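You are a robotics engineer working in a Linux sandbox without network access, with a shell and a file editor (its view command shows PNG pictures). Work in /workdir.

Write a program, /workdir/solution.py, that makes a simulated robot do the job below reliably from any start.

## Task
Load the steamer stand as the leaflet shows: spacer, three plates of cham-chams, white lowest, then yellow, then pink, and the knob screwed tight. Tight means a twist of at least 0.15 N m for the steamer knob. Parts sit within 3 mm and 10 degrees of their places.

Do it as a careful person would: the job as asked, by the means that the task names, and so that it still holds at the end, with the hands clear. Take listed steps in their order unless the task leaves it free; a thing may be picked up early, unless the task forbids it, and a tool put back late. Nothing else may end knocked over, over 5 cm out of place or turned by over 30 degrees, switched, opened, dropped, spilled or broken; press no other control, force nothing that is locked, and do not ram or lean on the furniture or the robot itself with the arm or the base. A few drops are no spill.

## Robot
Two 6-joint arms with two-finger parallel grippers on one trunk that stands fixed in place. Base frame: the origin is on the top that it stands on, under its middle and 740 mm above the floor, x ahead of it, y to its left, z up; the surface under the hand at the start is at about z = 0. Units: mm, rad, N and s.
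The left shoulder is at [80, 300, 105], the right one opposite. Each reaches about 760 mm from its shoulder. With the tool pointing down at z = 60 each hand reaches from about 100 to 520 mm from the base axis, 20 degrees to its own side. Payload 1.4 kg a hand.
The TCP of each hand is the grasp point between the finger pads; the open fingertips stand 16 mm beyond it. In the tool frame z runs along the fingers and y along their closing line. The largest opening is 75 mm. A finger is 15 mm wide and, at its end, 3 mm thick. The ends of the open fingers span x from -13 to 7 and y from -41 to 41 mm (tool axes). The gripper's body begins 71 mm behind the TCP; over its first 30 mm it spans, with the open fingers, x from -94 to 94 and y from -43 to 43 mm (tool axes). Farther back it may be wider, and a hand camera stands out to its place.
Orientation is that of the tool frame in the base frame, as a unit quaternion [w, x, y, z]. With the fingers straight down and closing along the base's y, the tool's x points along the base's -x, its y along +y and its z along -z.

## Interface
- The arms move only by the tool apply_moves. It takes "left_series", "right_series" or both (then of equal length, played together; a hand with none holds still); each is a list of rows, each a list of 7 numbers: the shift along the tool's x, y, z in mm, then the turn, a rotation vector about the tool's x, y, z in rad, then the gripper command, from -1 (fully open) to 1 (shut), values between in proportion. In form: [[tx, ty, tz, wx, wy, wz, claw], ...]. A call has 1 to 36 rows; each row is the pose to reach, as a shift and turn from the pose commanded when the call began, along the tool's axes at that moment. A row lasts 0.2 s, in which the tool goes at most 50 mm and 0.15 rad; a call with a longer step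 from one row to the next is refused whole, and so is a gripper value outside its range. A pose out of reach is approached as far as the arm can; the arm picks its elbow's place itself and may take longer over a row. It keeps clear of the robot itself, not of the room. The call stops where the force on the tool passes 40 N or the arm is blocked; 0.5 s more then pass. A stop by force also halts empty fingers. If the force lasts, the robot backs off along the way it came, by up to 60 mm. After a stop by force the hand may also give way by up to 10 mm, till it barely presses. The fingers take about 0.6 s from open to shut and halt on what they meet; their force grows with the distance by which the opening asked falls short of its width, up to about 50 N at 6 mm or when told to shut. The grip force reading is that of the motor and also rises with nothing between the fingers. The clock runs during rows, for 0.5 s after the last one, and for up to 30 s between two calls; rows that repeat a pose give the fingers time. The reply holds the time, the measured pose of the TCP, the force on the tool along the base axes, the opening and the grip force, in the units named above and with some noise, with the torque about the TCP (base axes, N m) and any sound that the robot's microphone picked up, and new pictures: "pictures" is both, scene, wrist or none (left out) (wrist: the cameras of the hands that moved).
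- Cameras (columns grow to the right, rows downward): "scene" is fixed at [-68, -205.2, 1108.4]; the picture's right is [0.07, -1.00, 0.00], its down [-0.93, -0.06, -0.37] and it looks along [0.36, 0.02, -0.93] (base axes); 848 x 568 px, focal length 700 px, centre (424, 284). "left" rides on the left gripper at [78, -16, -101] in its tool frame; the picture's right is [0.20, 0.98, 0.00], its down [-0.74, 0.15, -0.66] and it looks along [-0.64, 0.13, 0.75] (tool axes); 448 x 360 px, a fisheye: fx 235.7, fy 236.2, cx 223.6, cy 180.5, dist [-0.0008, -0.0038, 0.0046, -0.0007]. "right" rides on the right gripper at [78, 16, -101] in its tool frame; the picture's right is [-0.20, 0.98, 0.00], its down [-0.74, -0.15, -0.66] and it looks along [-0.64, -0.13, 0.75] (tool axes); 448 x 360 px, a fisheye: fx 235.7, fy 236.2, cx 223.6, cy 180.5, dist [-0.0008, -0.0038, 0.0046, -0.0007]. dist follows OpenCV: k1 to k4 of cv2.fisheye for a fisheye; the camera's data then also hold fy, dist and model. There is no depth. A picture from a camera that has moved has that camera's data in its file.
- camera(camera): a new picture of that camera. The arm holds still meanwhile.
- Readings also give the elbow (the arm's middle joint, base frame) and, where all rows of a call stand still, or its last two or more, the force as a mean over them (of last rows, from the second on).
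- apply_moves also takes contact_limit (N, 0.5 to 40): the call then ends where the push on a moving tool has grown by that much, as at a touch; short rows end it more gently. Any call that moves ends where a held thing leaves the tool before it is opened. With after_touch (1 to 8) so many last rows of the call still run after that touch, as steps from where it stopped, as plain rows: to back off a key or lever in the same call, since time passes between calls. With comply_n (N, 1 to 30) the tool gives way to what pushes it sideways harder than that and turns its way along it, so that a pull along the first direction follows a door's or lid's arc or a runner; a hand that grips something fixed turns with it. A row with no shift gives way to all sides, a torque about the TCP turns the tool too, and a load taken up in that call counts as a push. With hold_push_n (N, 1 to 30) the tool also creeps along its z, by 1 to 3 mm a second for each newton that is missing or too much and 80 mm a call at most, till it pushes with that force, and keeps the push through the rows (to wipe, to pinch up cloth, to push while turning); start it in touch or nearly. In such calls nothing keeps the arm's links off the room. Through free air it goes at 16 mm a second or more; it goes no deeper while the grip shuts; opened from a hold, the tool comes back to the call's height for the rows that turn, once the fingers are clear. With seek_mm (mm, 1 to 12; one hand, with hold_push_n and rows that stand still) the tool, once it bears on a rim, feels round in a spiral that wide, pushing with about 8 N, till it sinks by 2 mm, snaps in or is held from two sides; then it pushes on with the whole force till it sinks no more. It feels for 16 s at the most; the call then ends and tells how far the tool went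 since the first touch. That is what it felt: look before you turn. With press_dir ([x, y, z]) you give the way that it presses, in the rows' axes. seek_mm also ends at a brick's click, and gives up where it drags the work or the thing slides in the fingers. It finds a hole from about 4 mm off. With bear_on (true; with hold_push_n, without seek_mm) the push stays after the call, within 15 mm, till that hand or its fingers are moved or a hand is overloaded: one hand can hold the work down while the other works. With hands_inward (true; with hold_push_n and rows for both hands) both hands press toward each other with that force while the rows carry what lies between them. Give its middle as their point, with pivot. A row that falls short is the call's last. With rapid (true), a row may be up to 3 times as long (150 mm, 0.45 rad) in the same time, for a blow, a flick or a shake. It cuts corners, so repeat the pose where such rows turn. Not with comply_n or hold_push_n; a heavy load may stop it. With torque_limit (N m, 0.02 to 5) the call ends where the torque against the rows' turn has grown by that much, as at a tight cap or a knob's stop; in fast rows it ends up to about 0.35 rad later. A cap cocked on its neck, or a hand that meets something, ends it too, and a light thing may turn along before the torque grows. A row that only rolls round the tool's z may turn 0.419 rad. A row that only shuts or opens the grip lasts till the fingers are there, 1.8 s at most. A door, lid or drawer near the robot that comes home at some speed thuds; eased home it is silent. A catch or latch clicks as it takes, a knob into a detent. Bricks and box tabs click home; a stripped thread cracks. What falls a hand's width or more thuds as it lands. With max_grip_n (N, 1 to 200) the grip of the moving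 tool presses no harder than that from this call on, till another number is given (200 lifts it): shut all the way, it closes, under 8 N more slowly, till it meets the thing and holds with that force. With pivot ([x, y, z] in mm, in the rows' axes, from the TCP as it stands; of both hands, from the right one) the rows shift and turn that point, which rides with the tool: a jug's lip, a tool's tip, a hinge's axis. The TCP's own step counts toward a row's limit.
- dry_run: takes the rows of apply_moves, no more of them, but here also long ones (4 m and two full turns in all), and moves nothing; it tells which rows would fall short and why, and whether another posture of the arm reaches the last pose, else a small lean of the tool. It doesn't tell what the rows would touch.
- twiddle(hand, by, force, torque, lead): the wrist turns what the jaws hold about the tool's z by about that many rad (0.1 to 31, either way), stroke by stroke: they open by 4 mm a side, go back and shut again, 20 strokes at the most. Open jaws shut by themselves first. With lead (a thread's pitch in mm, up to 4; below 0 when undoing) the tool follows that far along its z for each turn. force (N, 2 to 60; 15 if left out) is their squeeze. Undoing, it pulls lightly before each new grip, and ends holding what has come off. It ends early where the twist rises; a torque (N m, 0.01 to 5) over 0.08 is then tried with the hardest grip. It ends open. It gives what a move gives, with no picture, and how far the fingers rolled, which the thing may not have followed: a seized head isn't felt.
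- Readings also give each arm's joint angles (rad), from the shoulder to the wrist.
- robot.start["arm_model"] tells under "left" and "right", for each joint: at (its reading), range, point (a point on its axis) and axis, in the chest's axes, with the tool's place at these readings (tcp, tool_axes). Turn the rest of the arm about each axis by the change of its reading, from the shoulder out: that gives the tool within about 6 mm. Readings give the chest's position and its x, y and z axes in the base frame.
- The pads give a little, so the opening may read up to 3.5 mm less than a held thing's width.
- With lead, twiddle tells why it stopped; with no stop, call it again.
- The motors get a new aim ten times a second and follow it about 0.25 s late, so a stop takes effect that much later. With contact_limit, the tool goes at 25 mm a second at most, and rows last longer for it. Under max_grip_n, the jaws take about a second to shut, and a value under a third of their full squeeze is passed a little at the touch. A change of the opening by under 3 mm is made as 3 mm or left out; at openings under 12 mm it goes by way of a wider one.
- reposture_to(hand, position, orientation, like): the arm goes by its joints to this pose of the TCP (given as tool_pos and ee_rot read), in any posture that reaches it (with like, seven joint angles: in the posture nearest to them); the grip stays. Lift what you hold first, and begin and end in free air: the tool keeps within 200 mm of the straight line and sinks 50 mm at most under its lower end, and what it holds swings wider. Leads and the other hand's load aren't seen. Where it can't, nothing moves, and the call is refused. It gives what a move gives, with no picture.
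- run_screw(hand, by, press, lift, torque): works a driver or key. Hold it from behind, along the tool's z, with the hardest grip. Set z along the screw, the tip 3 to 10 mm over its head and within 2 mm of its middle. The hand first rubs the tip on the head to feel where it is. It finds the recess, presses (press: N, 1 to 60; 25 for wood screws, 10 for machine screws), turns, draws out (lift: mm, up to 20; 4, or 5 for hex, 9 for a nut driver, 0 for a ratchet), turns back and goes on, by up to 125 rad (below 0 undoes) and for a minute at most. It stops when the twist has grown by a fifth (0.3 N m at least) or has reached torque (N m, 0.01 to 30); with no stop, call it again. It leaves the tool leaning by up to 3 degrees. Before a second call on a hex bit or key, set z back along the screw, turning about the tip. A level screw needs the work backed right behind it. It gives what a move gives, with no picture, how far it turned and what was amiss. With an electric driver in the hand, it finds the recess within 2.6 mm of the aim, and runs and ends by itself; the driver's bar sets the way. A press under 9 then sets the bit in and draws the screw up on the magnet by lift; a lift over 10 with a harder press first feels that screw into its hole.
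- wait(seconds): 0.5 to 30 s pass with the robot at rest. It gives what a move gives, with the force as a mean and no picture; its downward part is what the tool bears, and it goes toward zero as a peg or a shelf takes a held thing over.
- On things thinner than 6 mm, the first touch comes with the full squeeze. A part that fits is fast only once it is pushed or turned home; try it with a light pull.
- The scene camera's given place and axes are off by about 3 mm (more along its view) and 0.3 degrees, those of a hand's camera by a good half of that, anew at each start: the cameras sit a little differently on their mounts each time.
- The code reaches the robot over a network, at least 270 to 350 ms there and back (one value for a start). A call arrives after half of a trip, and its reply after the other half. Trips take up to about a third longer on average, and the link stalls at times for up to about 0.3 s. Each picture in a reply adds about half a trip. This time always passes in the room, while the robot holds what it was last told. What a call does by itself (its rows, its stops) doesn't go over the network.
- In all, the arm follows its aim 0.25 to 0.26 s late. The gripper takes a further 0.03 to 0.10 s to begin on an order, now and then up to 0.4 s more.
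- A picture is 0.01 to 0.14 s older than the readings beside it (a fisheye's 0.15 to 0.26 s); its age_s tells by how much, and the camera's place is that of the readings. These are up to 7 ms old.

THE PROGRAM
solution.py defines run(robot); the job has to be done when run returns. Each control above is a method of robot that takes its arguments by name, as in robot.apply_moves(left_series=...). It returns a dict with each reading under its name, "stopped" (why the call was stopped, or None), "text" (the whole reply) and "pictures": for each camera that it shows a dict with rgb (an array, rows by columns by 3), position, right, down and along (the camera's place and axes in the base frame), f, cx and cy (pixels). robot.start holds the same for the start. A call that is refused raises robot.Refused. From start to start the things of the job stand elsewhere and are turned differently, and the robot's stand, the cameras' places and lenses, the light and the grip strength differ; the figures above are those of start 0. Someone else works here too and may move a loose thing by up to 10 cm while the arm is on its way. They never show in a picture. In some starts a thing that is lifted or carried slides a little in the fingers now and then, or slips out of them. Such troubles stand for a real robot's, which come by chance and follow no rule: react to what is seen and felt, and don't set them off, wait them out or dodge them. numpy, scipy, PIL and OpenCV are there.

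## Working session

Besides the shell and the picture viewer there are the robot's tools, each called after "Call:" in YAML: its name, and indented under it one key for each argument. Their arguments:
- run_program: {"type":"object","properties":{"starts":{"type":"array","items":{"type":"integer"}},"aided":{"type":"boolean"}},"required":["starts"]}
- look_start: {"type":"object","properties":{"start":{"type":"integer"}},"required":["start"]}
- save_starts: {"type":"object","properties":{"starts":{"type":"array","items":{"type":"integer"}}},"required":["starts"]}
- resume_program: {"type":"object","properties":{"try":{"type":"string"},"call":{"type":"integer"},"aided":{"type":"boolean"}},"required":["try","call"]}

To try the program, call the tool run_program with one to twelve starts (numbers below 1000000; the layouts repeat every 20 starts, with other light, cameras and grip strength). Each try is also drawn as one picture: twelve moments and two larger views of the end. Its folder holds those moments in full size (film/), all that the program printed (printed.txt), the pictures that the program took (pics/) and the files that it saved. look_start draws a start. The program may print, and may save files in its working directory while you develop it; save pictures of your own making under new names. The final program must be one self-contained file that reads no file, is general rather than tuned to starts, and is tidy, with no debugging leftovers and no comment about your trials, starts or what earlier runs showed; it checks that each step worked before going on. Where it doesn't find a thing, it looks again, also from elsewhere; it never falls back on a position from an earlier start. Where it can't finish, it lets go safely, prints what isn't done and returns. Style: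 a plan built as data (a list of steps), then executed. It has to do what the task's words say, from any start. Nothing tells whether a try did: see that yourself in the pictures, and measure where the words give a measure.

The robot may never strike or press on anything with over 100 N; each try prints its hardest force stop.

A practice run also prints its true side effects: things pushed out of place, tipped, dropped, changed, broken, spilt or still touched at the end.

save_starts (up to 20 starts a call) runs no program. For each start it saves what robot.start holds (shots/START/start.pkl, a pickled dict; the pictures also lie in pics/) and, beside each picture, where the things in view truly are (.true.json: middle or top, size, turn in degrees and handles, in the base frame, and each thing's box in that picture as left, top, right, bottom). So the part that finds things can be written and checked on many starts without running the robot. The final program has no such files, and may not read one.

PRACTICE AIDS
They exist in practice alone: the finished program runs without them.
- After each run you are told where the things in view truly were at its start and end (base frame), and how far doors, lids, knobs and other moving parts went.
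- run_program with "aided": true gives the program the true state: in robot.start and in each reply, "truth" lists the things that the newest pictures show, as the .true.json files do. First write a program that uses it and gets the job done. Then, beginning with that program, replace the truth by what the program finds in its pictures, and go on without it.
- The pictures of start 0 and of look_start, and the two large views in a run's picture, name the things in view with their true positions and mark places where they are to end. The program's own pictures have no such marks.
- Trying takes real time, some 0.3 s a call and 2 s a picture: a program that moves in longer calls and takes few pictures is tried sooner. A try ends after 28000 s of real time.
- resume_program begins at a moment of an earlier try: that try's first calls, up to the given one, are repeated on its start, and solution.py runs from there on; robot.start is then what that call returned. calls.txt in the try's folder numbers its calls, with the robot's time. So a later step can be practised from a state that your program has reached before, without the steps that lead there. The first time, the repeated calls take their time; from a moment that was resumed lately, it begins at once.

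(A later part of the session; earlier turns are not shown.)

```bash
cd /workdir/dev; cat src/f_find.py
```

```text
# ---------------------------------------------------------------- finding things and keeping track of them

COLOURS = ("white", "yellow", "pink")
WANTED = {("stand", None): 1, ("plate", None): 3, ("spacer", None): 1, ("knob", None): 1} | {
    ("sweet", colour): 4 for colour in COLOURS}
DISCS = {"plate": (PLATE_RIM, PLATE_TOP), "stand": BASE_FACE}


def disc(radius):
    n = int(radius)
    return (np.hypot(*np.mgrid[-n:n + 1, -n:n + 1]) <= radius).astype("uint8")


class TopView:
    """A picture redrawn on a level at some height."""

    CELL = 3.0

    def __init__(self, view, height):
        steps = np.arange(-450, 451, self.CELL)
        self.view, self.spots = view, grid(steps, steps, [height]).reshape(len(steps), -1, 3) + view.at * (1, 1, 0)
        self.uv, seen = view.overhead(self.spots, 28)
        self.seen = seen.astype("float32")

    def mean(self, image, inner, outer):
        """Round each spot, the image's mean between two radii, and the share of that ring which shows."""
        ring = disc(outer / self.CELL).astype("float32")
        ring *= np.hypot(*(np.indices(ring.shape) - len(ring) // 2)) >= inner / self.CELL
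        total, shown = (cv2.filter2D(layer, -1, ring / ring.sum(), borderType=cv2.BORDER_CONSTANT)
                        for layer in (self.view.pick(image, self.uv) * self.seen, self.seen))
        return total / np.maximum(shown, 1e-3), shown

    def blobs(self, image, inner, ring, shown, least):
        """Spots round which the image is higher within `inner` than on the ring, the plainest first."""
        (within, shown_within), (around, shown_around) = self.mean(image, 0, inner), self.mean(image, *ring)
        score = (within - around) * (shown_within > shown) * (shown_around > 0.7 * shown)
        peaks = (score > least) & (score == ndimage.maximum_filter(score, int(2 * ring[0] / self.CELL)))
        return self.spots[peaks][np.argsort(-score[peaks])]


def likely_spots(view, kind):
    """Where the picture may show a thing of that kind."""
    if kind in DISCS:
        radius = DISCS[kind][0]
        return TopView(view, 9).blobs(1 - view.table, radius - 7, (radius + 8, radius + 18), 0.55, 0.55)[:4]
    if kind == "sweet":
        return TopView(view, 14).blobs(view.logs[..., 0], 9, (26, 34), 0.8, 0.2)[:20]
    return TopView(view, 14).blobs(1 - view.table, 7, (30, 38), 0.8, 0.35)[:10]


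def odd_spots(view):
    """Where something small stands out, also on the board or right beside something else."""
    rgb = view.lens["rgb"]
    odd = np.minimum(norm(view.logs - np.log(cv2.medianBlur(rgb, 61) + 10.0), axis=2), 1).astype("float32")
    return TopView(view, 16).blobs(odd, 7, (20, 30), 0.8, 0.2)[:12]


def fit_lying(view, thing, doubt):
    """A resting cham-cham, tried in each way that it can lie; the picture votes on them."""
    if thing.plate:
        return fit_on_plate(view, thing.T, loose(doubt, 2, 0.2, 0.3), thing.plate.T)
    if thing.askew:
        return fit_sweet(view, thing.T, loose(doubt, 2, 0.3, 0.3))
    T, fits = thing.T, {}
    for k in np.argsort(-thing.votes, kind="stable")[:1 if thing.votes.max() - np.sort(thing.votes)[-2] > 40 else 4]:
        middle = view.on_level(view.project(T[:3, 3]), thing.bed + ROLL_HEIGHTS[k])
        guess = pose(middle, spin(2, yaw_of(T)) @ spin(0, ROLLS[k]))
        if fit := fit_sweet(view, guess, loose(2, 1, 0.02, 0.2) if fits else loose(doubt, 1, 0.02, 0.3)):
            fits[k], T = fit, fit.T
    if not fits:
        return None
    best = max(fits.values(), key=lambda fit: fit.score)
    if best.score > 28 and thing.votes.max() - np.sort(thing.votes)[-2] <= 40:
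        thing.votes += [max(fits[k].score - best.score, -20) if k in fits else -20 for k in range(len(ROLLS))]
    best.T = upright(best.at, yaw_of(best.T))
    return best


class Eyes:
    """Keeps the room up to date with what the hands' cameras show."""

    def __init__(self, room):
        self.room, self.calibration = room, Calibration(room.arms)
        self.practice = dict.fromkeys(room.arms, 0)
        self.sought, self.hunches, self.gone, self.anywhere = list(DISCS), [], [], False

    def doubt(self, arm):
        """How far from its known place a thing may show in this arm's pictures."""
        return 7 + 40 / (1 + self.practice[arm])**1.5

    def missing(self):
        return [wanted for wanted, count in WANTED.items()
                if len(self.room.all(*wanted)) < count and wanted[0] in self.sought]

    def expects(self, view, point, kind, colour=None):
        """Whether such a thing is missing, or a cham-cham that the picture didn't show may have been moved there."""
        return any(kind == wanted[0] and colour in (None, wanted[1]) for wanted in self.missing()) or (
            kind == "sweet" and self.anywhere and norm(view.at - point) < 330
            and any(gap(thing.at, point) < 120 and thing not in view.seen for thing in self.room.loose(kind, colour)))

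    def forget(self, thing):
        """It will be sought again, first round where it was."""
        if thing in self.room.things:
            self.room.things.remove(thing)
            self.gone.append(thing)

    def look(self, arm):
        view = arm.look()
        self.follow(view, self.room.things)
        self.discover(view)
        if self.anywhere and any(kind == "sweet" for kind, _ in self.missing()):
            self.discover_on_plates(view)
        self.push_wall(view)
        return view

    def refresh(self, view):
        self.calibration.solve()
        view.update()
        self.room.update()

    def sightings_of(self, mark):
        return [sighting for sighting in self.calibration.sightings if sighting.mark is mark]

    def follow(self, view, things):
        """Measure anew those of the things that the picture should show, and forget any that has gone."""
        top = self.room.top
        for thing in [t for t in things if t is top or (t.mark and not (top and t.kind == "stand"))]:
            far, large = norm(view.at - thing.at), thing.kind in DISCS
            known = len(self.sightings_of(thing.mark))
            if far > (300 if thing is top else 460 if large else 380 if known < 6 else 230):
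                continue
            points = thing.parts()[0]
            clear = view.without([t for t in self.room.things if t is not thing], points.mean(0))
            uv, shown = clear.overhead(points, 18)
            if shown.mean() < (0.4 if large else 0.7):
                continue
            if fit := self.measure(clear, thing, self.doubt(view.arm) + (15 if large else 4) * (known == 1)):
                self.record(view, thing, fit)
            elif thing.mark and far < 330 and shown.mean() > 0.85 and not (self.anywhere and thing.kind == "stand"):
                if view.pick(view.table, uv.mean(0) + 0.7 * (uv - uv.mean(0))).mean() > (0.3 if large else 0.9):
                    self.forget(thing)
        self.refresh(view)
        if top in view.seen:
            self.follow_in_pockets(view)

    def follow_in_pockets(self, view):
        """Measure the cham-chams in the top plate against that plate."""
        room, frame = self.room, view.place(self.room.top) @ inverse(self.room.top.seat)
        for thing in [thing for thing in room.stacked("sweet") if thing.at[2] > room.top.at[2]]:
            guess, clear = frame @ thing.seat, view.without([t for t in room.things if t is not thing], thing.at)
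            if norm(view.at - thing.at) < 280 and clear.overhead(carry(guess, CLOUDS["sweet"]), 30)[1].mean() > 0.7:
                if fit := fit_on_plate(clear, guess, loose(4, 0.4, 0.03, 0.2), view.place(room.top)):
                    thing.seats.append(inverse(frame) @ fit.T)
                    x, y, turn = np.median([[*seat[:2, 3], wrap(yaw_of(seat) - yaw_of(thing.seat))] for seat in thing.seats[-5:]], 0)
                    room.stack(thing, upright((x, y, thing.seat[2, 3]), yaw_of(thing.seat) + turn))

    @staticmethod
    def measure(view, thing, doubt):
        if thing.kind == "sweet":
            return fit_lying(view, thing, doubt)
        stray = loose(doubt, doubt, doubt / 400 + 0.02 * thing.stacked) if thing.kind in DISCS else loose(doubt, 1, 0.02)
        return FITS[thing.kind](view, thing.T, stray)

    def record(self, view, thing, fit):
        """Pass a sighting on to the calibration. Of a small thing only the direction counts."""
        owner, height, spread, T = thing, 0.0, fit.spread.copy(), fit.T
        far, sight = norm(fit.at - view.at), unit(fit.at - view.at)
        off = norm(np.cross(fit.at - thing.at, sight))
        moved = off > 4 + far / 80
        if thing.stacked:
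            owner, height = self.room.one("stand"), thing.seat[2, 3]
            if abs(fit.at[2] - height) > 2 + self.doubt(view.arm) / 4:
                return
            turn = wrap(yaw_of(T) - yaw_of(thing.T), QUARTER)
            turn *= abs(turn) > 2 * math.sqrt(spread[5, 5])
            T, moved = T @ upright((0, 0, 0), yaw_of(thing.T) + turn - yaw_of(T)), off > 1 + far / 250 or abs(turn) > rad(1)
            spread = np.diag(np.r_[spread.diagonal()[:3] + (0.1, 0.1, 0.3), 1, 1, min(spread[5, 5], 1) + rad(0.3)**2])
        elif thing.kind not in DISCS:
            spread = np.diag([*[(0.4 + far / 300)**2] * 3, 9, 9, spread[5, 5] + (far / 5000)**2])
            spread[:3, :3] += 900 * np.outer(sight, sight)
        if moved and self.doubt(view.arm) < 10 and len(self.sightings_of(owner.mark)) > (not thing.stacked):
            owner.mark = Landmark(T if thing.stacked else pose(fit.at, owner.T[:3, :3]), owner.mark.height, owner.mark.doubt)
        if thing.kind == "sweet" and not thing.plate:
            thing.hues.append(hue_of(view, T))
            thing.colour = colour_of(thing.hues)
        view.seen[thing] = inverse(view.T) @ T
        thing.plain_sights += fit.plain
        self.calibration.add(view, owner.mark, T, spread, height, math.pi if thing.kind == "sweet" else QUARTER)
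        self.practice[view.arm] += thing.kind in DISCS

    def discover(self, view):
        """Look for what is missing or has been moved. What isn't plain enough is kept as a hunch."""
        room, doubt, missing = self.room, self.doubt(view.arm), {kind for kind, _ in self.missing()}
        for kind in ("plate", "stand", "sweet", "spacer", "knob"):
            if kind not in missing and not (kind == "sweet" and self.anywhere):
                continue
            large, clear = kind in DISCS, view.without(room.things)
            if kind in PIECES and self.anywhere:
                self.suspect(clear, kind)
                continue
            for spot in likely_spots(clear, kind):
                if norm(view.at - spot) > (520 if large else 440) or not (
                        self.may_lie_at(kind, spot) and self.expects(view, spot, kind)):
                    continue
                bed = BOARD_TOP * (room.off_board(spot) < 0)
                middle = view.on_level(view.project(spot), bed + (9 if large else 10 if kind == "sweet" else 15))
                guess = upright([*middle[:2], bed + 10 * (kind == "sweet")])
                fit = FITS[kind](view if large else clear, guess,
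                                 loose(doubt, doubt, doubt / 400) if large else loose(7, 2, 0.03))
                if kind == "sweet" and not (fit and fit.plain):
                    leaning = fit_sweet(clear, guess, loose(7, 3, 0.3))
                    fit = leaning if leaning and leaning.met["outline"] >= 42 else fit
                if not fit or abs(fit.at[2] - guess[2, 3]) > doubt or not self.may_lie_at(kind, fit.at):
                    continue
                if fit.plain:
                    self.adopt(view, kind, fit, guess[2, 3])
                elif kind in missing:
                    self.hunches.append(Thing(kind, fit.T))

    def suspect(self, view, part):
        """A lost spacer or knob may have fallen over, which one picture cannot tell; so it gives hunches only."""
        fits = []
        for spot in [*likely_spots(view, part), *odd_spots(view)]:
            if norm(view.at - spot) < 400 and self.may_lie_at(part, spot) and all(gap(spot, fit.at) > 15 for fit in fits):
                bed = BOARD_TOP * (self.room.off_board(spot) < 0)
                guess = upright([*view.on_level(view.project(spot), bed + 12)[:2], bed])
                tries = [LIE_FITS[kind](view, guess, loose(7, 1, 0.02)) for kind in LIES if LIES[kind][0] == part]
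                fits += sorted((fit for fit in tries if fit and fit.share > 0.45), key=lambda fit: fit.share)[-1:]
        self.hunches += [Thing(part, fit.T) for fit in sorted(fits, key=lambda fit: -fit.share)]

    def settle_lie(self, hunch, views):
        """Adopt a spacer or knob in that way of lying which suits the pictures from all sides best."""
        offers, views = [], [view.without(self.room.things, hunch.at + 12 * UP) for view in views]
        for kind, seed in ((kind, view) for kind in LIES if LIES[kind][0] == hunch.kind for view in views):
            if first := LIE_FITS[kind](seed, upright(hunch.at, bearing(seed.arm, hunch.at)), loose(8, 1, 0.02)):
                T = upright(first.at, yaw_of(first.T))
                if len(fits := [fit for view in views if (fit := LIE_FITS[kind](view, T, loose(4, 1, 0.02, 0.04)))]) >= 2:
                    middle = np.median([fit.at for fit in fits], 0)
                    worth = sum(fit.share - (gap(fit.at, middle) / 15)**2 for fit in fits) / len(views)
                    offers += [(-worth, kind, pose(middle, T[:3, :3]))] * bool(worth > 0.42)
        if best := cheapest(offers):
            thing = Thing(*best)
            thing.plain_sights = 2
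            self.room.put(thing, best[1])
            self.room.things.append(thing)

    def discover_on_plates(self, view):
        """A cham-cham that was dropped or badly laid may lie on a plate."""
        clear = view.without(self.room.all("sweet"))
        for plate in [thing for thing in view.seen if thing.kind == "plate" and norm(view.at - thing.at) < 300]:
            for spot in TopView(clear, plate.at[2] + 18).blobs(view.warm, 9, (20, 28), 0.7, 0.25)[:8]:
                if 15 < gap(spot, plate.at) < PLATE_RIM and all(t.distance(spot) > 4 for t in self.room.all("sweet")):
                    fit = fit_on_plate(clear, upright(spot), loose(7, 3, 0.1), plate.T)
                    if fit and fit.share > 0.7:
                        self.adopt(view, "sweet", fit, fit.at[2], plate)

    def find_stack(self, views):
        """Seek the stand all round where it was. Plates that do not show on it count as lost."""
        room, stand = self.room, self.room.one("stand")
        for target in sorted(room.stacked("plate"), key=lambda plate: -plate.at[2]) + [stand]:
            for view, shift in ((view, shift) for view in views for shift in grid(*[(0, -50, 50, -100, 100)] * 2, [0])):
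                fit = FITS[target.kind](view, shifted(target.T, shift), loose(27, 3, 0.02))
                if fit and fit.plain and abs(fit.at[2] - target.at[2]) < 8:
                    room.things = [t for t in room.things if not (t.stacked and t.at[2] > target.at[2] + 30)]
                    return room.move_stand(fit.T)

    def adopt(self, view, kind, fit, height, plate=None):
        thing = Thing(kind, fit.T, colour_of([hue_of(view, fit.T)]) if kind == "sweet" else None)
        if self.expects(view, fit.at, kind, thing.colour):
            self.room.put(thing, upright([*fit.at[:2], height], yaw_of(fit.T)), plate)
            self.room.things.append(thing)
            self.room.found_at += [fit.at] * (not plate)
            self.record(view, thing, fit)
            self.refresh(view)

    def may_lie_at(self, kind, point):
        """Whether the place is within reach and free of everything that is known."""
        room, point, size = self.room, point * (1, 1, 0), DISCS[kind][0] - 25 if kind in DISCS else 4
        return (min(gap(point, foot) for foot in FOOT.values()) < 780 and point[0] > 0
                and all(t.distance(point + 8 * UP) > size for t in room.things if t.kind != "board" and t.at[2] < 30)
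                and (kind in DISCS or (room.to_cards[room.cells(point)] > 0 and room.heights[room.cells(point)] < 25
                                       and all(gap(point, stand.at) < 600 for stand in room.all("stand")))))

    def push_wall(self, view):
        """The wall on the left stands beyond the plates, and beyond all green that joins on to the known table."""
        edges = [self.room.left_wall] + [plate.at[1] + PLATE_RIM + 12 for plate in self.room.loose("plate")]
        if view.at[1] > self.room.left_wall - 400:
            top = TopView(view, 0)
            share, shown = top.mean(view.table, 0, 20)
            bare, y = (share > 0.9) & (shown > 0.9), top.spots[..., 1]
            joined = ndimage.binary_propagation(bare & (y < self.room.left_wall - 40), mask=bare)
            edges += list(y[joined] + 18 - 1.5 * self.doubt(view.arm))
        self.room.left_wall = max(edges)

    def chart(self, views):
        """Map what isn't bare table: the board, the upright cards and the low clutter."""
        room, cell, x = self.room, Room.CELL, Room.SPOTS[..., 0]
        votes, bare = np.zeros((2, *x.shape))
        for view in views:
            view.update()
            uv, shown = view.without(room.things + self.gone).overhead(Room.SPOTS)
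            votes, bare = votes + shown, bare + shown * view.pick(view.table, uv)
        covered = bare < 0.35 * votes
        room.things = [thing for thing in room.things if thing.kind != "board"]
        near = (gap(Room.SPOTS, room.one("stand").at) < 550) & (x > BOARD_HALF) & (x < Room.FAR)
        if (T := board_on(np.where(votes > 0, covered, 0.5), near & (Room.SPOTS[..., 1] < room.left_wall))) is not None:
            room.things.append(Thing("board", T))
        covered &= (room.off_board(Room.SPOTS) > 10) & (Room.SPOTS[..., 1] < room.left_wall)
        cards = ndimage.binary_opening(covered & (x > Room.FAR), disc(20 / cell))
        room.to_cards = cell * (ndimage.distance_transform_edt(~cards) - ndimage.distance_transform_edt(cards))
        if not cards.any():
            room.to_cards = Room.FAR - x
        clutter = np.zeros(x.shape, "uint8")
        low = ndimage.binary_opening(covered & (x > 110) & (x <= Room.FAR), disc(1)).astype("uint8")
        for contour in cv2.findContours(low, cv2.RETR_EXTERNAL, cv2.CHAIN_APPROX_SIMPLE)[0]:
            if cv2.contourArea(cv2.convexHull(contour)) * cell**2 > 5000:
                cv2.fillConvexPoly(clutter, cv2.convexHull(contour), 1)
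        room.heights = clutter * np.minimum(8 + cell * ndimage.distance_transform_edt(clutter), Room.CLUTTER)


def board_on(covered, possible):
    """The pose of the square board on a map of the table, if there is one with its middle at a possible place."""
    covered = blur(covered.astype("float32"), 1.0)
    (inner, _), (outer, _) = (square(BOARD_HALF + d, 0, 15, 0.9) for d in (-4, 8))

    def score(T):
        within, around = (ndimage.map_coordinates(covered, np.moveaxis(
            (carry(T, ring) - Room.SPOTS[0, 0])[..., :2] / Room.CELL, -1, 0), order=1, mode="nearest")
            for ring in (inner, outer))
        return (within - around).mean(-1)

    filled = ndimage.uniform_filter(covered, int(1.8 * BOARD_HALF / Room.CELL)) > 0.8
    places = Room.SPOTS[::2, ::2][(filled & possible)[::2, ::2]]
    if not len(places):
        return None
    tries = [upright(places, yaw) for yaw in QUARTER_TURNS[::8]]
    best = max((T[score(T).argmax()] for T in tries), key=score)
    x, y, yaw = grid(np.arange(-6, 7), np.arange(-6, 7), rad(np.arange(-3, 3.1, 0.5))).T
    near = upright(best[:3, 3] + np.c_[x, y, 0 * x], yaw_of(best) + yaw)
    return near[score(near).argmax()] if score(near).max() > 0.5 else None
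```

```bash
cd /workdir/runs; for s in 4 9 11; do echo "#### $s"; cut -c1-200 055_start$s/log.txt | grep -v "confirm\|opening\|down\|heard" | head -50; done
```

```text
#### 4
   [3] right hand out of reach, approached as far as the arm can: row 6 (row 6: joint 4 at its end (1 is at the shoulder); short by 9.0 mm and 0.035 rad)
== 1 [77 v29 t222]
[77 v29 t222] take right spacer at [ 243. -137.    0.]  h-18 t35 b0 -> [ 234. -130.    0.] h53 t35 b0 w18 cost 0.1 RELAY
== drop spacer 30 [ 233. -137.   69.] [87 v30 t253]
   lie spacer [ 235. -125.   -0.] v34 ('spacer', array([ 235., -125.,   -0.]), 15) [([239.0, -121.0, 12.0], -77.0, 0)]
[100 v34 t287] take right knob at [ 109. -141.    0.]  h-58 t35 b0 -> [ 130. -130.    0.] h67 t35 b0 w32 cost 0.2 RELAY
== drop knob 120 [129. -90. 168.] [115 v35 t320]
   lie knob [ 131. -126.   -0.] v39 ('knob', array([ 132., -126.,   -1.]), 68) []
[129 v39 t362] take right spacer at [ 220. -126.   -0.]  h-40 t35 b0 -> [ 208. -130.    0.] h41 t35 b0 w18 cost 0.1 RELAY
!! [131 v40 t373] the spacer lies otherwise than thought
[133 v40 t376] take right knob at [ 132. -126.   -1.]  h38 t35 b0 -> [ 130. -130.    0.] h60 t35 b0 w32 cost 0.1 RELAY
== drop knob 160 [ 123. -133.  207.] [148 v41 t405]
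   [149] right hand out of reach, approached as far as the arm can: row 2 (row 2: joint 4 at its end (1 is at the shoulder); short by 12.0 mm and 0.0 rad)
   lie knob [ 429. -260.   -0.] v44 False []
   lie knob [ 130. -126.   -1.] v47 ('knob', array([ 130., -130.,   -1.]), 68) []
[168 v47 t476] take right spacer at [ 235. -125.    0.]  h-39 t35 b0 -> [ 234. -130.    0.] h53 t35 b0 w18 cost 0.1 RELAY
== drop spacer 60 [ 240. -118.  101.] [178 v48 t507]
   lie spacer [222. -86.   0.] v52 ('toppled spacer', array([222., -88.,   1.]), 104) [([226.0, -84.0, 10.0], 15.0, 90)]
[191 v52 t538] take right toppled spacer at [222. -88.   1.]  h53 t48 b0 -> [204. -70.  12.] h-114 t-37 b0 w18 cost 2.9 RELAY
   v53 in hand [0. 0. 0. 0. 0. 0.] 17.5 est [204. -72.  59.] 
   v54 put [203.5 -70.2  12. ] [0. 0. 0. 0.] 
   lie spacer [222. -86.  -0.] v58 ('spacer', array([207., -78.,   0.]), 67) [([210.0, -75.0, 12.0], -148.0, 180)]
[226 v58 t617] take right knob at [ 131. -130.    0.]  h-29 t35 b0 -> [ 130. -130.    0.] h37 t35 b0 w32 cost 0.1 RELAY
== drop knob 120 [ 173. -142.  168.] [237 v59 t643]
   lie knob [ 129. -129.   -0.] v63 ('knob', array([ 130., -129.,   -2.]), 68) []
== end [251 v63 t682]
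#### 9
== 1 [86 v32 t241]
[86 v32 t241] take left spacer at [234. 229.   0.]  h21 t35 b0 -> [208. 234.   0.] h47 t35 b0 w18 cost 0.2 RELAY
   [90] left hand out of reach, approached as far as the arm can: row 5 (row 5: the arm would meet the robot's body; short by 5.0 mm and 0.0 rad)
!! [91 v33 t265] the left arm did not get through: the robot would not go there
[95 v33 t270] take left knob at [149. 286.   0.]  h39 t-18 b0 -> [208. 286.   0.] h-70 t-18 b0 w32 cost 4.7 RELAY
   [108] left hand out of reach, approached as far as the arm can: row 5 (row 5: joint 4 at its end (1 is at the shoulder); short by 4.0 mm and 0.0 rad)
== drop knob 80 [169. 289. 123.] [109 v34 t302]
   [110] left hand out of reach, approached as far as the arm can: row 1 (row 1: joint 4 at its end (1 is at the shoulder); short by 3.0 mm and 0.0 rad)
   lie knob [ 625. -239.   -0.] v37 False []
   lie knob [192. 372.  -0.] v42 ('upturned knob', array([192., 372.,  -1.]), 29) []
[133 v42 t388] take left upturned knob at [192. 372.  -1.]  h-0 t-8 b0 -> [208. 286.   0.] h-99 t-8 b0 w32 cost 21.5 RELAY
   v43 in hand [0. 0. 0. 0. 0. 0.] 30.4 est [208. 286.  47.] 
   v44 put [208. 286.   0.] [0. 0. 0. 0.] 
   lie knob [192. 371.   0.] v48 False []
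   lie knob [206. 286.  -1.] v51 ('upturned knob', array([207., 290.,  -1.]), -5) []
[166 v51 t484] take left upturned knob at [207. 290.  -1.]  h-1 t-16 b0 -> [130. 156.   0.] h19 t-16 b0 w32 cost 20.8 RELAY
   v52 in hand [0. 0. 0. 0. 0. 0.] 30.6 est [130. 156.  46.] 
   v53 put [130. 156.   0.] [0. 0. 0. 0.] 
   lie knob [206. 290.  -0.] v57 False []
   lie knob [129. 156.   0.] v60 ('upturned knob', array([129., 156.,  -0.]), -64) []
[200 v60 t579] take right upturned knob at [129. 156.  -0.]  h35 t48 b0 -> [123. 134.  15.] h-110 t-34 b-0 w32 cost 4.4 RELAY
   v62 in hand [0. 0. 0. 0. 0. 0.] 30.9 est [121. 133.  62.] 
   v63 put [123. 134.  15.] [0. 0. 0. 0.] 
   lie knob [128. 155.  -0.] v67 False []
   lie knob [150. 115.   0.] v70 ('toppled knob', array([141., 120.,   0.]), 151) []
[250 v70 t714] take left toppled knob at [141. 120.   0.]  h38 t48 b0 -> [278. -40.  36.] h115 t-40 b-0 w32 cost 3.7 RELAY
   v71 in hand [0. 0. 0. 0. 0. 0.] 30.9 est [279. -39.  82.] 
   v72 put [278.2 -39.5  35.7] [0. 0. 0. 0.] 
   lie knob [141. 120.  -0.] v76 False []
   lie knob [279. -30.  12.] v79 ('knob', array([279., -30.,  12.]), -56) []
[285 v79 t828] take left spacer at [234. 229.   0.]  h-39 t35 b0 -> [208. 234.   0.] h62 t35 b0 w18 cost 0.2 RELAY
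== drop spacer 45 [221. 265.  85.] [298 v80 t867]
   lie spacer [219. 228.   0.] v84 ('spacer', array([219., 228.,   1.]), -17) [([218.0, 228.0, 12.0], -15.0, 0)]
[312 v84 t902] take left knob at [279. -31.  12.]  h16 t35 b0 -> [286. -26.  12.] h55 t35 b0 w32 cost 0.1 RELAY
== drop knob 120 [279.  -4. 179.] [325 v85 t930]
   lie knob [285. -26.  12.] v89 ('knob', array([284., -26.,  12.]), -56) []
[339 v89 t972] take left spacer at [219. 228.   0.]  h34 t35 b0 -> [208. 234.   0.] h-51 t35 b0 w18 cost 0.1 RELAY
   [344] left hand out of reach, approached as far as the arm can: row 2 (row 2: the arm would meet the robot's body; short by 5.0 mm and 0.0 rad)
   [346] left hand out of reach, approached as far as the arm can: row 1 (row 1: the arm would meet the robot's body; short by 11.0 mm and 0.0 rad)
   [348] left hand out of reach, approached as far as the arm can: row 1 (row 1: the arm would meet the robot's body; short by 11.0 mm and 0.0 rad)
   [350] left hand out of reach, approached as far as the arm can: row 1 (row 1: the arm would meet the robot's body; short by 12.0 mm and 0.0 rad)
   [352] left hand out of reach, approached as far as the arm can: row 1 (row 1: the arm would meet the robot's body; short by 12.0 mm and 0.0 rad)
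   [354] left hand out of reach, approached as far as the arm can: row 1 (row 1: the arm would meet the robot's body; short by 15.0 mm and 0.0 rad)
   [356] left hand out of reach, approached as far as the arm can: row 1 (row 1: the arm would meet the robot's body; short by 16.0 mm and 0.0 rad)
[361 v90 t1008] take left knob at [284. -26.  12.]  h15 t35 b0 -> [286. -26.  12.] h55 t35 b0 w32 cost 0.1 RELAY
== drop knob 120 [297.   0. 179.] [373 v91 t1032]
   lie knob [285. -26.  12.] v94 ('knob', array([285., -25.,  12.]), 51) []
== end [385 v94 t1076]
#### 11
== 1 [67 v25 t179]
[67 v25 t179] take right spacer at [202. -18.  -0.]  h-80 t35 b0 -> [208. -26.   0.] h88 t35 b0 w18 cost 0.1 RELAY
== drop spacer 30 [220. -11.  71.] [78 v26 t221]
   lie spacer [196. -29.  -0.] v30 ('spacer', array([196., -30.,   1.]), 48) [([196.0, -31.0, 12.0], 49.0, 0)]
[92 v30 t261] take right knob at [238. 167.   0.]  h-46 t35 b0 -> [234. 156.   0.] h-47 t35 b0 w32 cost 0.1 RELAY
!! [99 v31 t279] a pose is out of the right arm's reach
   v31 in hand [ 0.3  0.1 -0.  -0.8  0.2  1.1] 30.9 est [233. 156.  47.] 
   v32 put [234.8 155.6   0. ] [0. 0. 0. 0.] 
[110 v33 t295] take left spacer at [196. -30.   1.]  h78 t35 b0 -> [208. -26.   0.] h73 t35 b0 w18 cost 0.1 RELAY
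== drop spacer 60 [189. -38. 100.] [126 v34 t329]
   lie spacer [414. -79.  12.] v37 False [([211.0, -29.0, 12.0], 47.0, 0)]
   lie spacer [259. -87.  12.] v40 False [([211.0, -29.0, 12.0], 47.0, 0)]
   lie spacer [  92. -213.   -0.] v43 False [([211.0, -29.0, 12.0], 47.0, 0)]
   lie spacer [196. -30.   0.] v46 ('spacer', array([212., -29.,   1.]), -41) [([211.0, -29.0, 12.0], 47.0, 0)]
[159 v46 t453] take left knob at [235. 155.  -0.]  h47 t35 b0 -> [234. 156.   0.] h2 t35 b0 w32 cost 0.1 RELAY
== drop knob 120 [222. 119. 168.] [170 v47 t478]
   lie knob [236. 156.  -0.] v51 ('knob', array([235., 156.,  -0.]), -39) []
[183 v51 t513] take left spacer at [212. -30.   0.]  h73 t35 b0 -> [208. -26.   0.] h-54 t35 b0 w18 cost 0.1 RELAY
== drop spacer 45 [203.   1.  85.] [196 v52 t549]
   lie spacer [200. -87.  -1.] v56 ('spacer', array([199., -87.,  -0.]), -115) []
[210 v56 t592] take left knob at [236. 156.  -0.]  h15 t35 b0 -> [234. 156.   0.] h-35 t35 b0 w32 cost 0.1 RELAY
== drop knob 80 [217. 170. 128.] [226 v57 t628]
   lie knob [236. 157.  -0.] v61 ('knob', array([235., 156.,  -0.]), -39) []
== end [239 v61 t665]
```

```bash
cd /workdir/dev; cat src/e_parts.py src/g_survey.py
```

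```text
# ---------------------------------------------------------------- each kind of thing in a picture

DOTS = fourfold(grid(45.85 + 7.98 * np.arange(-2, 3), (-4.5, 4.5), [POCKET_FLOOR]))
WALLS = fourfold(grid((44, 50, 56, 62), (-16.5, -13.5, -10.5, 10.5, 13.5, 16.5), [7]))
BASE_FACE = (58.1, 8.0)
QUARTER_TURNS = rad(np.arange(-45, 45, 0.5))


def square(half, height, count, share):
    """Points along the middle `share` of a square's sides, and the way out from each."""
    return (fourfold(grid([half], np.linspace(-half, half, count) * share, [height])),
            fourfold(np.tile([1.0, 0, 0], (count, 1))))


def seek_disc(view, T, radius, height, doubt):
    """T shifted by up to `doubt` so that a disc lies on something that stands out from the green table."""
    steps = np.arange(-doubt, doubt + 1, 3)
    shifts = grid(steps, steps, np.arange(-2, 3) * doubt / 5)
    X, outward = circle(radius, height, 60)
    X, outward = carry(T, X), outward @ T[:3, :3].T
    normal = view.across(X, np.cross(T[:3, 2], outward), outward)[1]
    uv = view.project(X + shifts[:, None])
    seen = view.shows(uv)
    step = np.clip(view.pick(view.green, uv + 2.5 * normal) - view.pick(view.green, uv - 2.5 * normal), -0.15, 0.15)
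    return shifted(T, shifts[((step * seen).sum(1) / (seen.sum(1) + 10)).argmax()])


def disc_edge(view, T, radius, height, width):
    image, least = (view.logs[..., 2], 0.03) if width > 3 else (view.soft[..., 2], 2)
    return level_edge(view, T, circle(radius, height, 120), image, width, -1, least, 1)


def bore_edge(view, T, height, width):
    return level_edge(view, T, square(BORE_HALF, height, 5, 0.6), view.soft[..., 1], width, 1, 6)


def plate_rim(view, T, width):
    return {"rim": disc_edge(view, T, PLATE_RIM, PLATE_TOP, max(width, 2.5))}


def plate_features(view, T, width):
    found, depth = view.spots(view.project(carry(T, DOTS)), min(width, 2))
    keep = depth > 0.008
    dots = np.repeat(DOTS[keep], 2, 0), np.tile(np.eye(2), (keep.sum(), 1)), np.repeat(found[keep], 2, 0), 0
    return plate_rim(view, T, width) | {"dots": dots}


def plate_turned(view, T):
    """T turned so that the pockets' walls fall on edges and the steam holes on specks, and how well the walls show."""
    turns = T @ upright((0, 0, 0), QUARTER_TURNS)
    uv = view.project(carry(turns, WALLS))
    walls = (view.pick(view.rough, uv) * view.shows(uv)).sum(1) / (view.shows(uv).sum(1) + 1) + 0.01
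    contrast = walls / np.roll(walls, len(walls) // 2)
    uv = view.project(carry(turns, DOTS))[:, None] + grid(*[range(-3, 4)] * 2)[:, None]
    holes = (np.clip(view.pick(view.specks, uv), -0.05, 0.04) * view.shows(uv)).mean(2).max(1)
    best = (holes + 0.03 * walls / walls.max()).argmax()
    return turns[best], contrast[best]


def fit_plate(view, guess, stray):
    """The fit tells the plate's turn only where its pockets show, and exactly only where its steam holes do.
    A wide search may end on the rim of a plate below, so a narrow one is made as well."""
    sought = seek_disc(view, guess, PLATE_RIM, PLATE_TOP, stray[0]) if stray[0] > 5 else guess
    rim = max((Fit(T, plate_rim, view, widths, guess, np.r_[stray[:5], 0.01])
               for T, widths in ((sought, (9, 5, 2.5)), (guess, (4, 2.5, 2.5)))), key=lambda fit: fit.score)
    if rim.met["rim"] < 30:
        return None
    rim.T, contrast = plate_turned(view, rim.T)
    fit = Fit(rim.T, plate_features, view, (2, 1.5, 1.25), guess, np.r_[stray[:5], 1])
    uv = view.project(carry(fit.T, DOTS))
    depth = (view.pick(view.specks, uv) * view.shows(uv)).sum() / (view.shows(uv).sum() + 1)
    if fit.met["rim"] < 30 or fit.met["dots"] < 16 or depth < 0.035:
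        fit = rim.turn_within(0.08 if contrast > 1.8 else 10)
    fit.plain = (contrast > 2.3 and fit.met["rim"] >= 85) or (depth > 0.05 and fit.met["rim"] >= 50)
    return fit


def rod_line(view, T, width):
    """Features for the rod's axis above the spacer: where three of its edges show best, however it is turned."""
    side = np.cross(T[:3, 2], unit((view.at - T[:3, 3]) * (1, 1, 0)))
    share, offsets = np.linspace(0, 1, 36), np.arange(-width - 7, width + 7.01, 0.125)
    X = np.interp(share, (0, 1), (SPACER_SEAT + SPACER_HEIGHT + 9, ROD_TOP - 3))[:, None] * UP
    uv = view.project(carry(T, X)[:, None] + offsets[:, None] * side)
    seen = view.shows(uv).all(1)
    strip = ndimage.uniform_filter1d(view.pick(view.logs, uv), 3, axis=0)
    slope = norm(np.gradient(ndimage.gaussian_filter1d(strip, 2, axis=1), axis=1), axis=2) * 8
    slope = np.sqrt(slope + 0.01) * seen[:, None]
    ends = grid(*[np.arange(-width, width + 0.01, 0.25)] * 2)
    shifts = ends[:, :1] * (1 - share) + ends[:, 1:] * share
    index = np.round((shifts + width) * 8).astype(int)
    profile = sum(row[start[:, None] + np.arange(113)] for row, start in zip(slope, index.T)) / len(X)
    corners = np.round(56 + 44 * np.sin(QUARTER_TURNS[::4, None] + (-QUARTER, 0, QUARTER))).astype(int)
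    apart = np.minimum(np.abs(corners[:, 1:2] - corners[:, ::2]).min(1) / 16, 1)
    left, middle, right = np.moveaxis(profile[:, corners], -1, 0)
    best = (left + right + 0.7 * apart * (middle - np.median(profile[:, 32:81], axis=1)[:, None])).max(1).argmax()
    keep = np.flatnonzero(seen & (seen.mean() > 0.5) & (np.abs(ends[best]).max() < width))[::3]
    uv, normal = view.across(carry(T, X[keep]) + shifts[best, keep, None] * side, T[:3, 2], side)
    return X[keep], normal, uv, 0


def stand_base(view, T, width):
    return {"rim": disc_edge(view, T, *BASE_FACE, width)}


def stand_features(view, T, width):
    return stand_base(view, T, 2.5) | {"rod": rod_line(view, T, width)}


def fit_stand(view, guess, stray):
    """The stand without plates."""
    stray = np.r_[stray[:5], 0.01]
    rim = Fit(seek_disc(view, guess, *BASE_FACE, stray[0]), stand_base, view, (7, 4, 2.5), guess, stray, swell=0.5)
    if rim.met["rim"] < 45:
        return None
    fit = Fit(rim.T, stand_features, view, (np.clip(round(100 * stray[3]), 2, 5), 2), guess, stray, swell=0.5)
    rod = view.project(carry(fit.T, np.outer(np.linspace(50, ROD_TOP, 20), UP)))
    fit.plain = fit.met["rim"] >= 75 and fit.met["rod"] >= 6 and view.pick(view.table, rod)[view.shows(rod)].mean() < 0.6
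    return fit.turn_within(10) if fit.met["rim"] >= 45 else None


def sideways(view, T, doubt, step):
    """Shifts of up to `doubt` across the line of sight."""
    steps = step * np.arange(-(doubt // step), doubt // step + 1)
    return grid(steps, steps) @ np.linalg.svd((T[:3, 3] - view.at)[None])[2][1:]


def spacer_features(view, T, width):
    top = level_edge(view, T, circle(SLEEVE_RADIUS, SPACER_HEIGHT, 28), view.soft, width, 0, 4, 1)
    return {"top": top, "bore": bore_edge(view, T, SPACER_HEIGHT, width),
            "side": silhouette(view, T, CLOUDS["spacer"], 24, view.logs, width, 0.04)}


def fit_spacer(view, guess, stray):
    """First the black square of its bore is sought, at every turn."""
    shifts = sideways(view, guess, min(1.5 * stray[:3].max(), 12), 0.7)
    tries = shifted(guess @ upright((0, 0, 0), QUARTER_TURNS[::20, None]), shifts).reshape(-1, 4, 4)
    inner, outer = (view.pick(view.logs[..., 1], view.project(carry(tries, square(half, SPACER_HEIGHT, 4, share)[0])))
                    for half, share in ((2.8, 0.9), (5.8, 0.75)))
    T = tries[(np.quantile(outer, 0.3, axis=1) - inner.mean(1)).argmax()]
    fit = Fit(T, spacer_features, view, (2, 1.5, 1.5), guess, np.r_[stray[:5], 0.3])
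    fit.plain, fit.share = fit.met["bore"] >= 17 and fit.met["top"] >= 22, fit.score / 60
    return fit if fit.met["bore"] >= 10 and fit.met["bore"] + fit.met["top"] >= 22 else None


def union_outline(view, T, width, clouds):
    """Features on the outline of a thing made of convex clouds, of which the first is the largest."""
    features = {}
    for (name, cloud), count in zip(clouds.items(), (40, 24)):
        X, normal, found, _ = silhouette(view, T, cloud, count, view.tints, width, 0.03)
        keep = outermost(view, T, X, clouds, name)
        features[name] = X[keep], normal[keep], found[keep], 1
    return features


def outermost(view, T, X, clouds, name):
    """Which of the points on one cloud's outline lie outside those of the others."""
    uv, others = view.project(carry(T, X))[:, None], [outline(view, T, clouds[other], 30) for other in clouds if other != name]
    return np.all([((uv - ring) * outward).sum(2).max(1) > 1 for _, ring, outward in others] + [np.ones(len(X))], 0)


def fit_knob(view, guess, stray):
    """It is less green than the table, and darker than anything else."""
    features = functools.partial(union_outline, clouds={piece: CLOUDS[piece] for piece in PIECES["knob"]})
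    fit = fit_outline(view, guess, np.r_[stray[:5], 0.01], "knob", features, [0], [view.table, view.logs[..., 1]])
    fit.plain = fit.met["knob"] >= 18 and sum(fit.met.values()) >= 25 and is_black(view, fit.T)
    return fit.turn_within(10) if fit.met["knob"] + fit.met["neck"] >= 16 else None


def is_black(view, T):
    inner = np.quantile(view.pick(view.logs[..., 1], scaled_outline(view, T, "knob", 0.8)), 0.25)
    return inner < tone(view, view.logs[..., 1], T, "knob", 2.2) - 0.5 and tone(view, view.warm, T, "knob", 0.7) < -0.4


def fit_lie(view, guess, stray, kind):
    """A spacer or knob that lies in a certain way, by its outline alone. `share` tells how much of that was met."""
    part, lean = LIES[kind]
    clouds = {piece: carry(leaning(part, lean), CLOUDS[piece]) for piece in PIECES[part]}
    has_turn, images = lean not in (0, math.pi), [view.table, view.logs[..., 1] * (1 if part == "knob" else -1)]
    stray = np.r_[stray[:5], stray[5] if has_turn else 0.01]
    turns = np.arange(0, len(clouds) * math.pi, rad(22.5)) if stray[5] > 0.5 else [0]
    starts = [guess] + [seek_outline(view, guess, clouds[part], 1.5 * stray[0], [turn], image) for turn in turns for image in images]
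    fit = max((Fit(T, functools.partial(union_outline, clouds=clouds), view, (3, 2, 1.5), guess, stray) for T in starts),
              key=lambda fit: fit.score)
    fit.share = fit.score / sum(outermost(view, fit.T, outline(view, fit.T, clouds[name], count)[0], clouds, name).sum()
                                for name, count in zip(clouds, (40, 24)))
    head = fit.T @ leaning(part, lean)
    suits = is_black(view, head) if part == "knob" else tone(view, view.table, head, part, 0.3) < 0.5
    return (fit if has_turn else fit.turn_within(10)) if suits and fit.share > 0.35 else None


def seek_outline(view, T, cloud, doubt, turns, image):
    """T shifted by up to `doubt` and turned so that `image` rises outward all round the thing."""
    shifts, tries = sideways(view, T, doubt, norm(view.at - T[:3, 3]) / 130), []
    for turn in turns:
        turned_T = pose(T[:3, 3], spin(2, turn) @ T[:3, :3])
        X, _, normal = outline(view, turned_T, cloud, 28)
        uv = view.project(carry(turned_T, X) + shifts[:, None])
        step = view.pick(image, uv + 2 * normal) - view.pick(image, uv - 2 * normal)
        score = (np.tanh(step / 0.4) * view.shows(uv)).sum(1)
        tries.append((score.max(), shifted(turned_T, shifts[score.argmax()])))
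    return max(tries, key=lambda scored: scored[0])[1]


def fit_outline(view, guess, stray, kind, features, turns, images):
    starts = [guess] + [seek_outline(view, guess, CLOUDS[kind], 1.5 * stray[:3].max(), turns, image) for image in images]
    return max((Fit(T, features, view, (3, 2, 1.5), guess, stray) for T in starts), key=lambda fit: fit.score)


def sweet_features(view, T, width):
    return {"outline": silhouette(view, T, CLOUDS["sweet"], 48, view.soft, width, 4)}


def fit_sweet(view, guess, stray):
    """It is redder than the table and the board, and of a warmer hue than the steel."""
    turns = rad(np.arange(-90, 90, 15) if stray[5] > 0.5 else (-12, 0, 12) if stray[5] > 0.25 else [0])
    fit = fit_outline(view, guess, stray, "sweet", sweet_features, turns, [-view.logs[..., 0], -view.warm])
    fit.share = fit.met["outline"] / max(view.shows(outline(view, fit.T, CLOUDS["sweet"], 48)[1]).sum(), 25)
    red, warm = tone(view, np.dstack([view.logs[..., 0], view.warm]), fit.T, "sweet", 0.6)
    around, table = tone(view, np.dstack([view.logs[..., 0], view.table]), fit.T, "sweet", 1.6)
    fit.plain = fit.met["outline"] >= 35 and red > around + table - 0.35 and (warm > -0.85 or red > 5.5)
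    return fit if fit.share >= 0.55 else None


def fit_on_plate(view, guess, stray, plate):
    """Unlike an empty pocket, a cham-cham is smooth, and warmer than the steel round it."""
    fit = fit_sweet(view, guess, stray)
    if not fit or fit.met["outline"] < 24:
        return None
    inner = cv2.fillConvexPoly(0 * view.free, scaled_outline(view, fit.T, "sweet", 0.62).round().astype("int32"), 1) & view.free > 0
    steel = view.pick(view.warm, view.project(carry(plate, circle(PLATE_RIM - 10, PLATE_TOP, 24)[0])))
    smooth = inner.any() and np.quantile(view.specks[inner], 0.99) < 0.055
    return fit if smooth and np.median(view.warm[inner]) > np.quantile(steel, 0.2) + 0.3 else None


def pink_yaw(view, middle):
    """The turn of a plate that is full of pink cham-chams, which hide its steam holes."""
    spines = fourfold(grid(POCKET_OUT + np.arange(-16, 17, 4), (-8, -4, 0, 4, 8), [POCKETS[0, 2, 3]]))
    uv = view.project(carry(upright(middle, QUARTER_TURNS), spines))
    pink = (np.clip(view.pick(view.logs, uv) @ (1, -1, 0), 0.03, 0.25) * view.shows(uv)).sum(1) / (view.shows(uv).sum(1) + 1)
    return np.angle(pink @ np.exp(4j * QUARTER_TURNS)) / 4


def scaled_outline(view, T, kind, share):
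    uv = outline(view, T, CLOUDS[kind], 24)[1]
    return uv.mean(0) + share * (uv - uv.mean(0))


def tone(view, image, T, kind, share):
    """The image's usual value on a ring inside or outside a thing's outline."""
    return np.median(view.pick(image, scaled_outline(view, T, kind, share)), axis=0)


def hue_of(view, T):
    """How yellow and how pink a cham-cham looks."""
    return tone(view, view.logs @ [[0, 1], [1, -2], [-1, 1]], T, "sweet", 0.6)


def colour_of(hues):
    yellow, pink = np.median(hues, axis=0)
    return "yellow" if yellow > 0.14 else "pink" if pink > 0.09 else "white"


LIE_FITS = {kind: functools.partial(fit_lie, kind=kind) for kind in LIES} | {"spacer": fit_spacer}
FITS = LIE_FITS | {"plate": fit_plate, "stand": fit_stand, "knob": fit_knob, "sweet": fit_sweet}
IN_HAND = {"sweet": loose(2, 2, 0.15, 0.2), "spacer": loose(1, 2, 0.04), "plate": loose(4, 4, 0.1), "knob": loose(1, 2, 0.04)}


def fit_held(view, kind, T):
    """A thing that was gripped at T. A tall one may have slid a good way down the fingers."""
    if kind not in IN_HAND:
        return None
    best = FITS[kind](view, T, IN_HAND[kind])
    for slid in (6, 12, 18) * (kind != "sweet"):
        fit = FITS[kind](view, shifted(T, -slid * UP), np.maximum(IN_HAND[kind], loose(3, 3, 0.1, 0)))
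        if fit and (fit.plain or kind == "spacer" and fit.score > 40) and not (best and best.score > 0.85 * fit.score):
            best = fit
    return best


# ---------------------------------------------------------------- looking round

def bearing(arm, point):
    return math.atan2(point[1] - FOOT[arm.side][1], point[0] - FOOT[arm.side][0])


def vantages(arm, point, distances, skip=()):
    """Clear poses that show `point` past the fingertips: also their joints, lines of sight and how good they are."""
    heading, tilt, distance = grid(rad(np.arange(-105, 106, 15)), rad(np.arange(-10, 51, 10)), distances).T
    axes, eye = hand_axes(heading + bearing(arm, point), tilt), arm.eye[:3, 3]
    sight = axes @ unit(80 * UP - eye)
    T = pose(point - sight * distance[:, None] - axes @ eye, axes)
    q = arm.reach(T)
    line = point - (sight * distance[:, None])[:, None] * np.linspace(0.2, 0.9, 24)[:, None]
    past = np.min([t.distance(line).min(1) for t in arm.room.things if t not in (*skip, arm.held)] + [0 * distance + 25], 0)
    good = (arm.leeway(q) > 0.02) & (arm.travel_clearance(q) > TRAVEL_GAP + 4) & (sight[:, 2] < -0.45) & (past > 8)
    worth = past / 25 - distance / 500 - 3 * np.maximum(sight[:, 2] + 0.7, 0)
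    return T[good], q[good], sight[good], worth[good]


def lookouts(arm):
    """Clear poses all over the arm's side of the table, and their joints."""
    swing, out, heading, tilt, height = grid(rad(np.arange(-100, 101, 20)), (190, 270, 350, 420),
                                             rad([-90, -45, 0, 45, 90]), rad([8, 20, 32]), (150, 205)).T
    T = pose(FOOT[arm.side] * (1, 1, 0) + out[:, None] * flat(swing) + np.outer(height, UP),
             hand_axes(swing + heading, tilt))
    q = arm.reach(T)
    good = (arm.leeway(q) > 0.02) & (arm.travel_clearance(q) > TRAVEL_GAP + 5)
    return T[good], q[good]


def coverage(arm, T, spots):
    """How well the camera shows each spot on the table, from 0 to 1, with the tool at T."""
    rays = carry(inverse(T), spots) - arm.eye[:3, 3]
    distance, height = norm(rays, axis=-1), (T @ arm.eye)[..., 2, 3:]
    ahead, aside = np.arctan2(-rays[..., 0], rays[..., 2]), np.abs(rays[..., 1]) / distance
    return np.clip((480 - distance) / 120, 0, 1) * (ahead > 0.03) * (ahead < 0.66) * (aside < 0.66) * (
        height > 0.55 * distance)


class Scout:
    """Takes the hands' cameras to where there is something to see."""

    SPOTS = grid(np.arange(50, 640, 25), np.arange(-750, 900, 25), [0])

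    def __init__(self, room, eyes):
        self.room, self.eyes, self.tried, self.views = room, eyes, [], []

    @property
    def arms(self):
        """The arms that have been calibrated; both while neither is."""
        return [arm for arm in self.room.arms if self.eyes.practice[arm] >= 2] or self.room.arms

    def use(self, arm):
        for other in self.room.arms:
            if other is not arm:
                other.park()

    def look_from(self, arm, T):
        self.use(arm)
        arm.travel(T)
        return self.eyes.look(arm)

    def sweep(self, arms, interest, done, laps):
        """Look from one place after another, each the best for the spots not yet seen, until done()."""
        visited, views = [], []
        for _ in range(laps):
            unseen = interest * (np.min([gap(self.SPOTS, FOOT[arm.side]) for arm in arms], 0) < 720)
            while not done():
                if closer := self.follow_hunch(arms):
                    views += closer
                    continue
                offers = []
                for arm in arms:
                    T, q = lookouts(arm)
                    gain = coverage(arm, T, self.SPOTS) @ (unseen * (self.SPOTS[:, 1] < self.room.left_wall + 300))
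                    for earlier in visited:
                        gain *= norm(difference(T, earlier) * (1, 1, 1, 100, 100, 100), axis=1) > 75
                    worth = gain * (gain > 5) / (900 + norm((q - arm.q) * JOINT_REACH, axis=1) + 1200 * arm.parked)
                    offers += [(worth.max(), arm, T[worth.argmax()])] if worth.any() else []
                if not offers:
                    break
                _, arm, T = max(offers, key=lambda offer: offer[0])
                visited.append(T)
                try:
                    views.append(self.look_from(arm, T))
                    unseen = unseen * (1 - coverage(arm, T, self.SPOTS))
                except Setback:
                    continue
        return views

    def follow_hunch(self, arms):
        """Take a closer look at something that may be a missing thing."""
        while self.eyes.hunches:
            hunch = self.eyes.hunches.pop(0)
            if (any(kind == hunch.kind for kind, _ in self.eyes.missing()) and self.eyes.may_lie_at(hunch.kind, hunch.at)
                    and all(gap(hunch.at, at) > 40 for at in self.tried)):
                self.tried.append(hunch.at)
                may_have_fallen = hunch.kind in PIECES and self.eyes.anywhere
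                for arm in sorted(arms, key=lambda arm: gap(hunch.at, FOOT[arm.side]) + 200 * arm.parked):
                    if views := self.tour(arm, hunch.at * (1, 1, 0) + 12 * UP, 3 if may_have_fallen else 1):
                        if may_have_fallen:
                            self.eyes.settle_lie(hunch, views)
                        return views
        return []

    def tour(self, arm, point, count, skip=(), distances=(200, 250, 300, 360), liking=None, until=None):
        """Look at a point from as many directions, as different as the arm can make them."""
        T, q, sight, worth = vantages(arm, point, distances, skip)
        worth, novelty, views = worth + (liking(sight) if liking else 0), np.full(len(T), 9.0), []
        for _ in range(min(count, len(T))):
            k = (worth + novelty - norm((q - arm.q) * JOINT_REACH, axis=1) / 3000).argmax()
            novelty = np.minimum(novelty, norm(sight - sight[k], axis=1) + 0.15 * norm(q - q[k], axis=1))
            try:
                views.append(self.look_from(arm, T[k]))
            except Setback:
                worth[k] = -99
            if until and views and until(views[-1]):
                break
        return views

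    def find_discs(self):
        """Find the stand and the plates from high up."""
        self.views += self.sweep(self.room.arms, self.interest(), lambda: not self.eyes.missing(), 3)
        self.require_all()
        self.room.heights = np.minimum(self.room.heights, Room.CLUTTER)

    def calibrate(self):
        """Let each arm look at the nearest of them from all sides."""
        for arm in self.room.arms:
            self.find_discs()
            near = sorted(self.room.things, key=lambda thing: gap(thing.at, FOOT[arm.side]))
            for thing, count in zip(near, (2, 2) if gap(near[1].at, FOOT[arm.side]) < 600 else (3,)):
                self.views += self.tour(arm, thing.at, count, [thing])

    def find_small_things(self):
        """Look over the table round the stand, map it, and find everything else in those pictures."""
        self.find_discs()
        eyes, stand = self.eyes, self.room.one("stand")
        near = (gap(self.SPOTS, stand.at) < 500) & (self.SPOTS[:, 1] < stand.at[1] + 250)
        self.views += self.sweep(self.arms, 1.0 * near, lambda: False, 1)
        self.find_discs()
        views, eyes.sought = [view for view in self.views if view.arm in self.arms], list(FITS)
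        eyes.chart(views)
        for view in views[::-1]:
            view.update()
            eyes.discover(view)
        for view in views:
            view.update()
            eyes.follow(view, [thing for thing in self.room.loose() if thing.kind != "plate" and thing not in view.seen])
        eyes.chart(views)
        self.search()

    def interest(self):
        """How much each spot is worth a look: most round where something was last seen."""
        last = [gap(self.SPOTS, thing.at) < 150 for thing in self.eyes.gone[-2:]]
        return 0.3 + 3.0 * np.any(last, 0) if last else np.ones(len(self.SPOTS))

    def search(self):
        """Find whatever is missing. One sighting is not trusted alone."""
        for _ in range(8):
            self.tried = []
            if self.eyes.missing():
                self.sweep(self.arms, self.interest(), lambda: not self.eyes.missing(), 3)
            doubtful = [thing for thing in self.room.loose() if thing.plain_sights < 2 and thing.kind not in DISCS]
            if not [thing for thing in doubtful if not self.confirm(thing)]:
                break
        self.require_all()

    def confirm(self, thing):
        """Look closely at a thing, if a hand can get there, and forget it unless it shows plainly."""
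        views = []
        for arm in sorted(self.arms, key=lambda arm: gap(thing.at, FOOT[arm.side]) + 150 * arm.parked):
            if thing.plain_sights < 2 and thing in self.room.things and len(views) < 3:
                views += self.tour(arm, thing.at, 3, [thing], (170, 210, 260, 320),
                                   until=lambda view: thing.plain_sights >= 2 or thing not in self.room.things)
        if views and thing.plain_sights < 2 and sum(thing in view.seen for view in views) < 2:
            self.eyes.forget(thing)
        thing.plain_sights = 2
        return thing in self.room.things

    def require_all(self):
        if missing := self.eyes.missing():
            raise Stuck("cannot find the " + ", ".join(str(Thing(kind, None, colour)) for kind, colour in missing))

    def make_sure_of_roll(self, thing):
        """Look at a cham-cham from the sides, from where its likeliest two rolls differ most in width."""
        def liking(sight):
            across = unit(np.cross(sight, thing.T[:3, 0])) @ thing.T[:3, :3]
            first, second = ((across @ spin(0, roll) @ CLOUDS["sweet"].T).max(1) for roll in ROLLS[np.argsort(-thing.votes)[:2]])
            return 0.6 * np.abs(first - second) - 1.5 * (sight @ thing.T[:3, 0])**2

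        roll = thing.roll
        for turn in range(3):
            if thing.askew or thing.roll_is_sure or thing not in self.room.things:
                break
            arms = sorted(self.arms, key=lambda arm: gap(thing.at, FOOT[arm.side]) + 150 * arm.parked)
            self.tour(arms[turn // 2 % len(arms)], thing.at, 1, [thing], (160, 200, 250), liking)
        return thing.roll != roll or thing.askew or thing not in self.room.things
```

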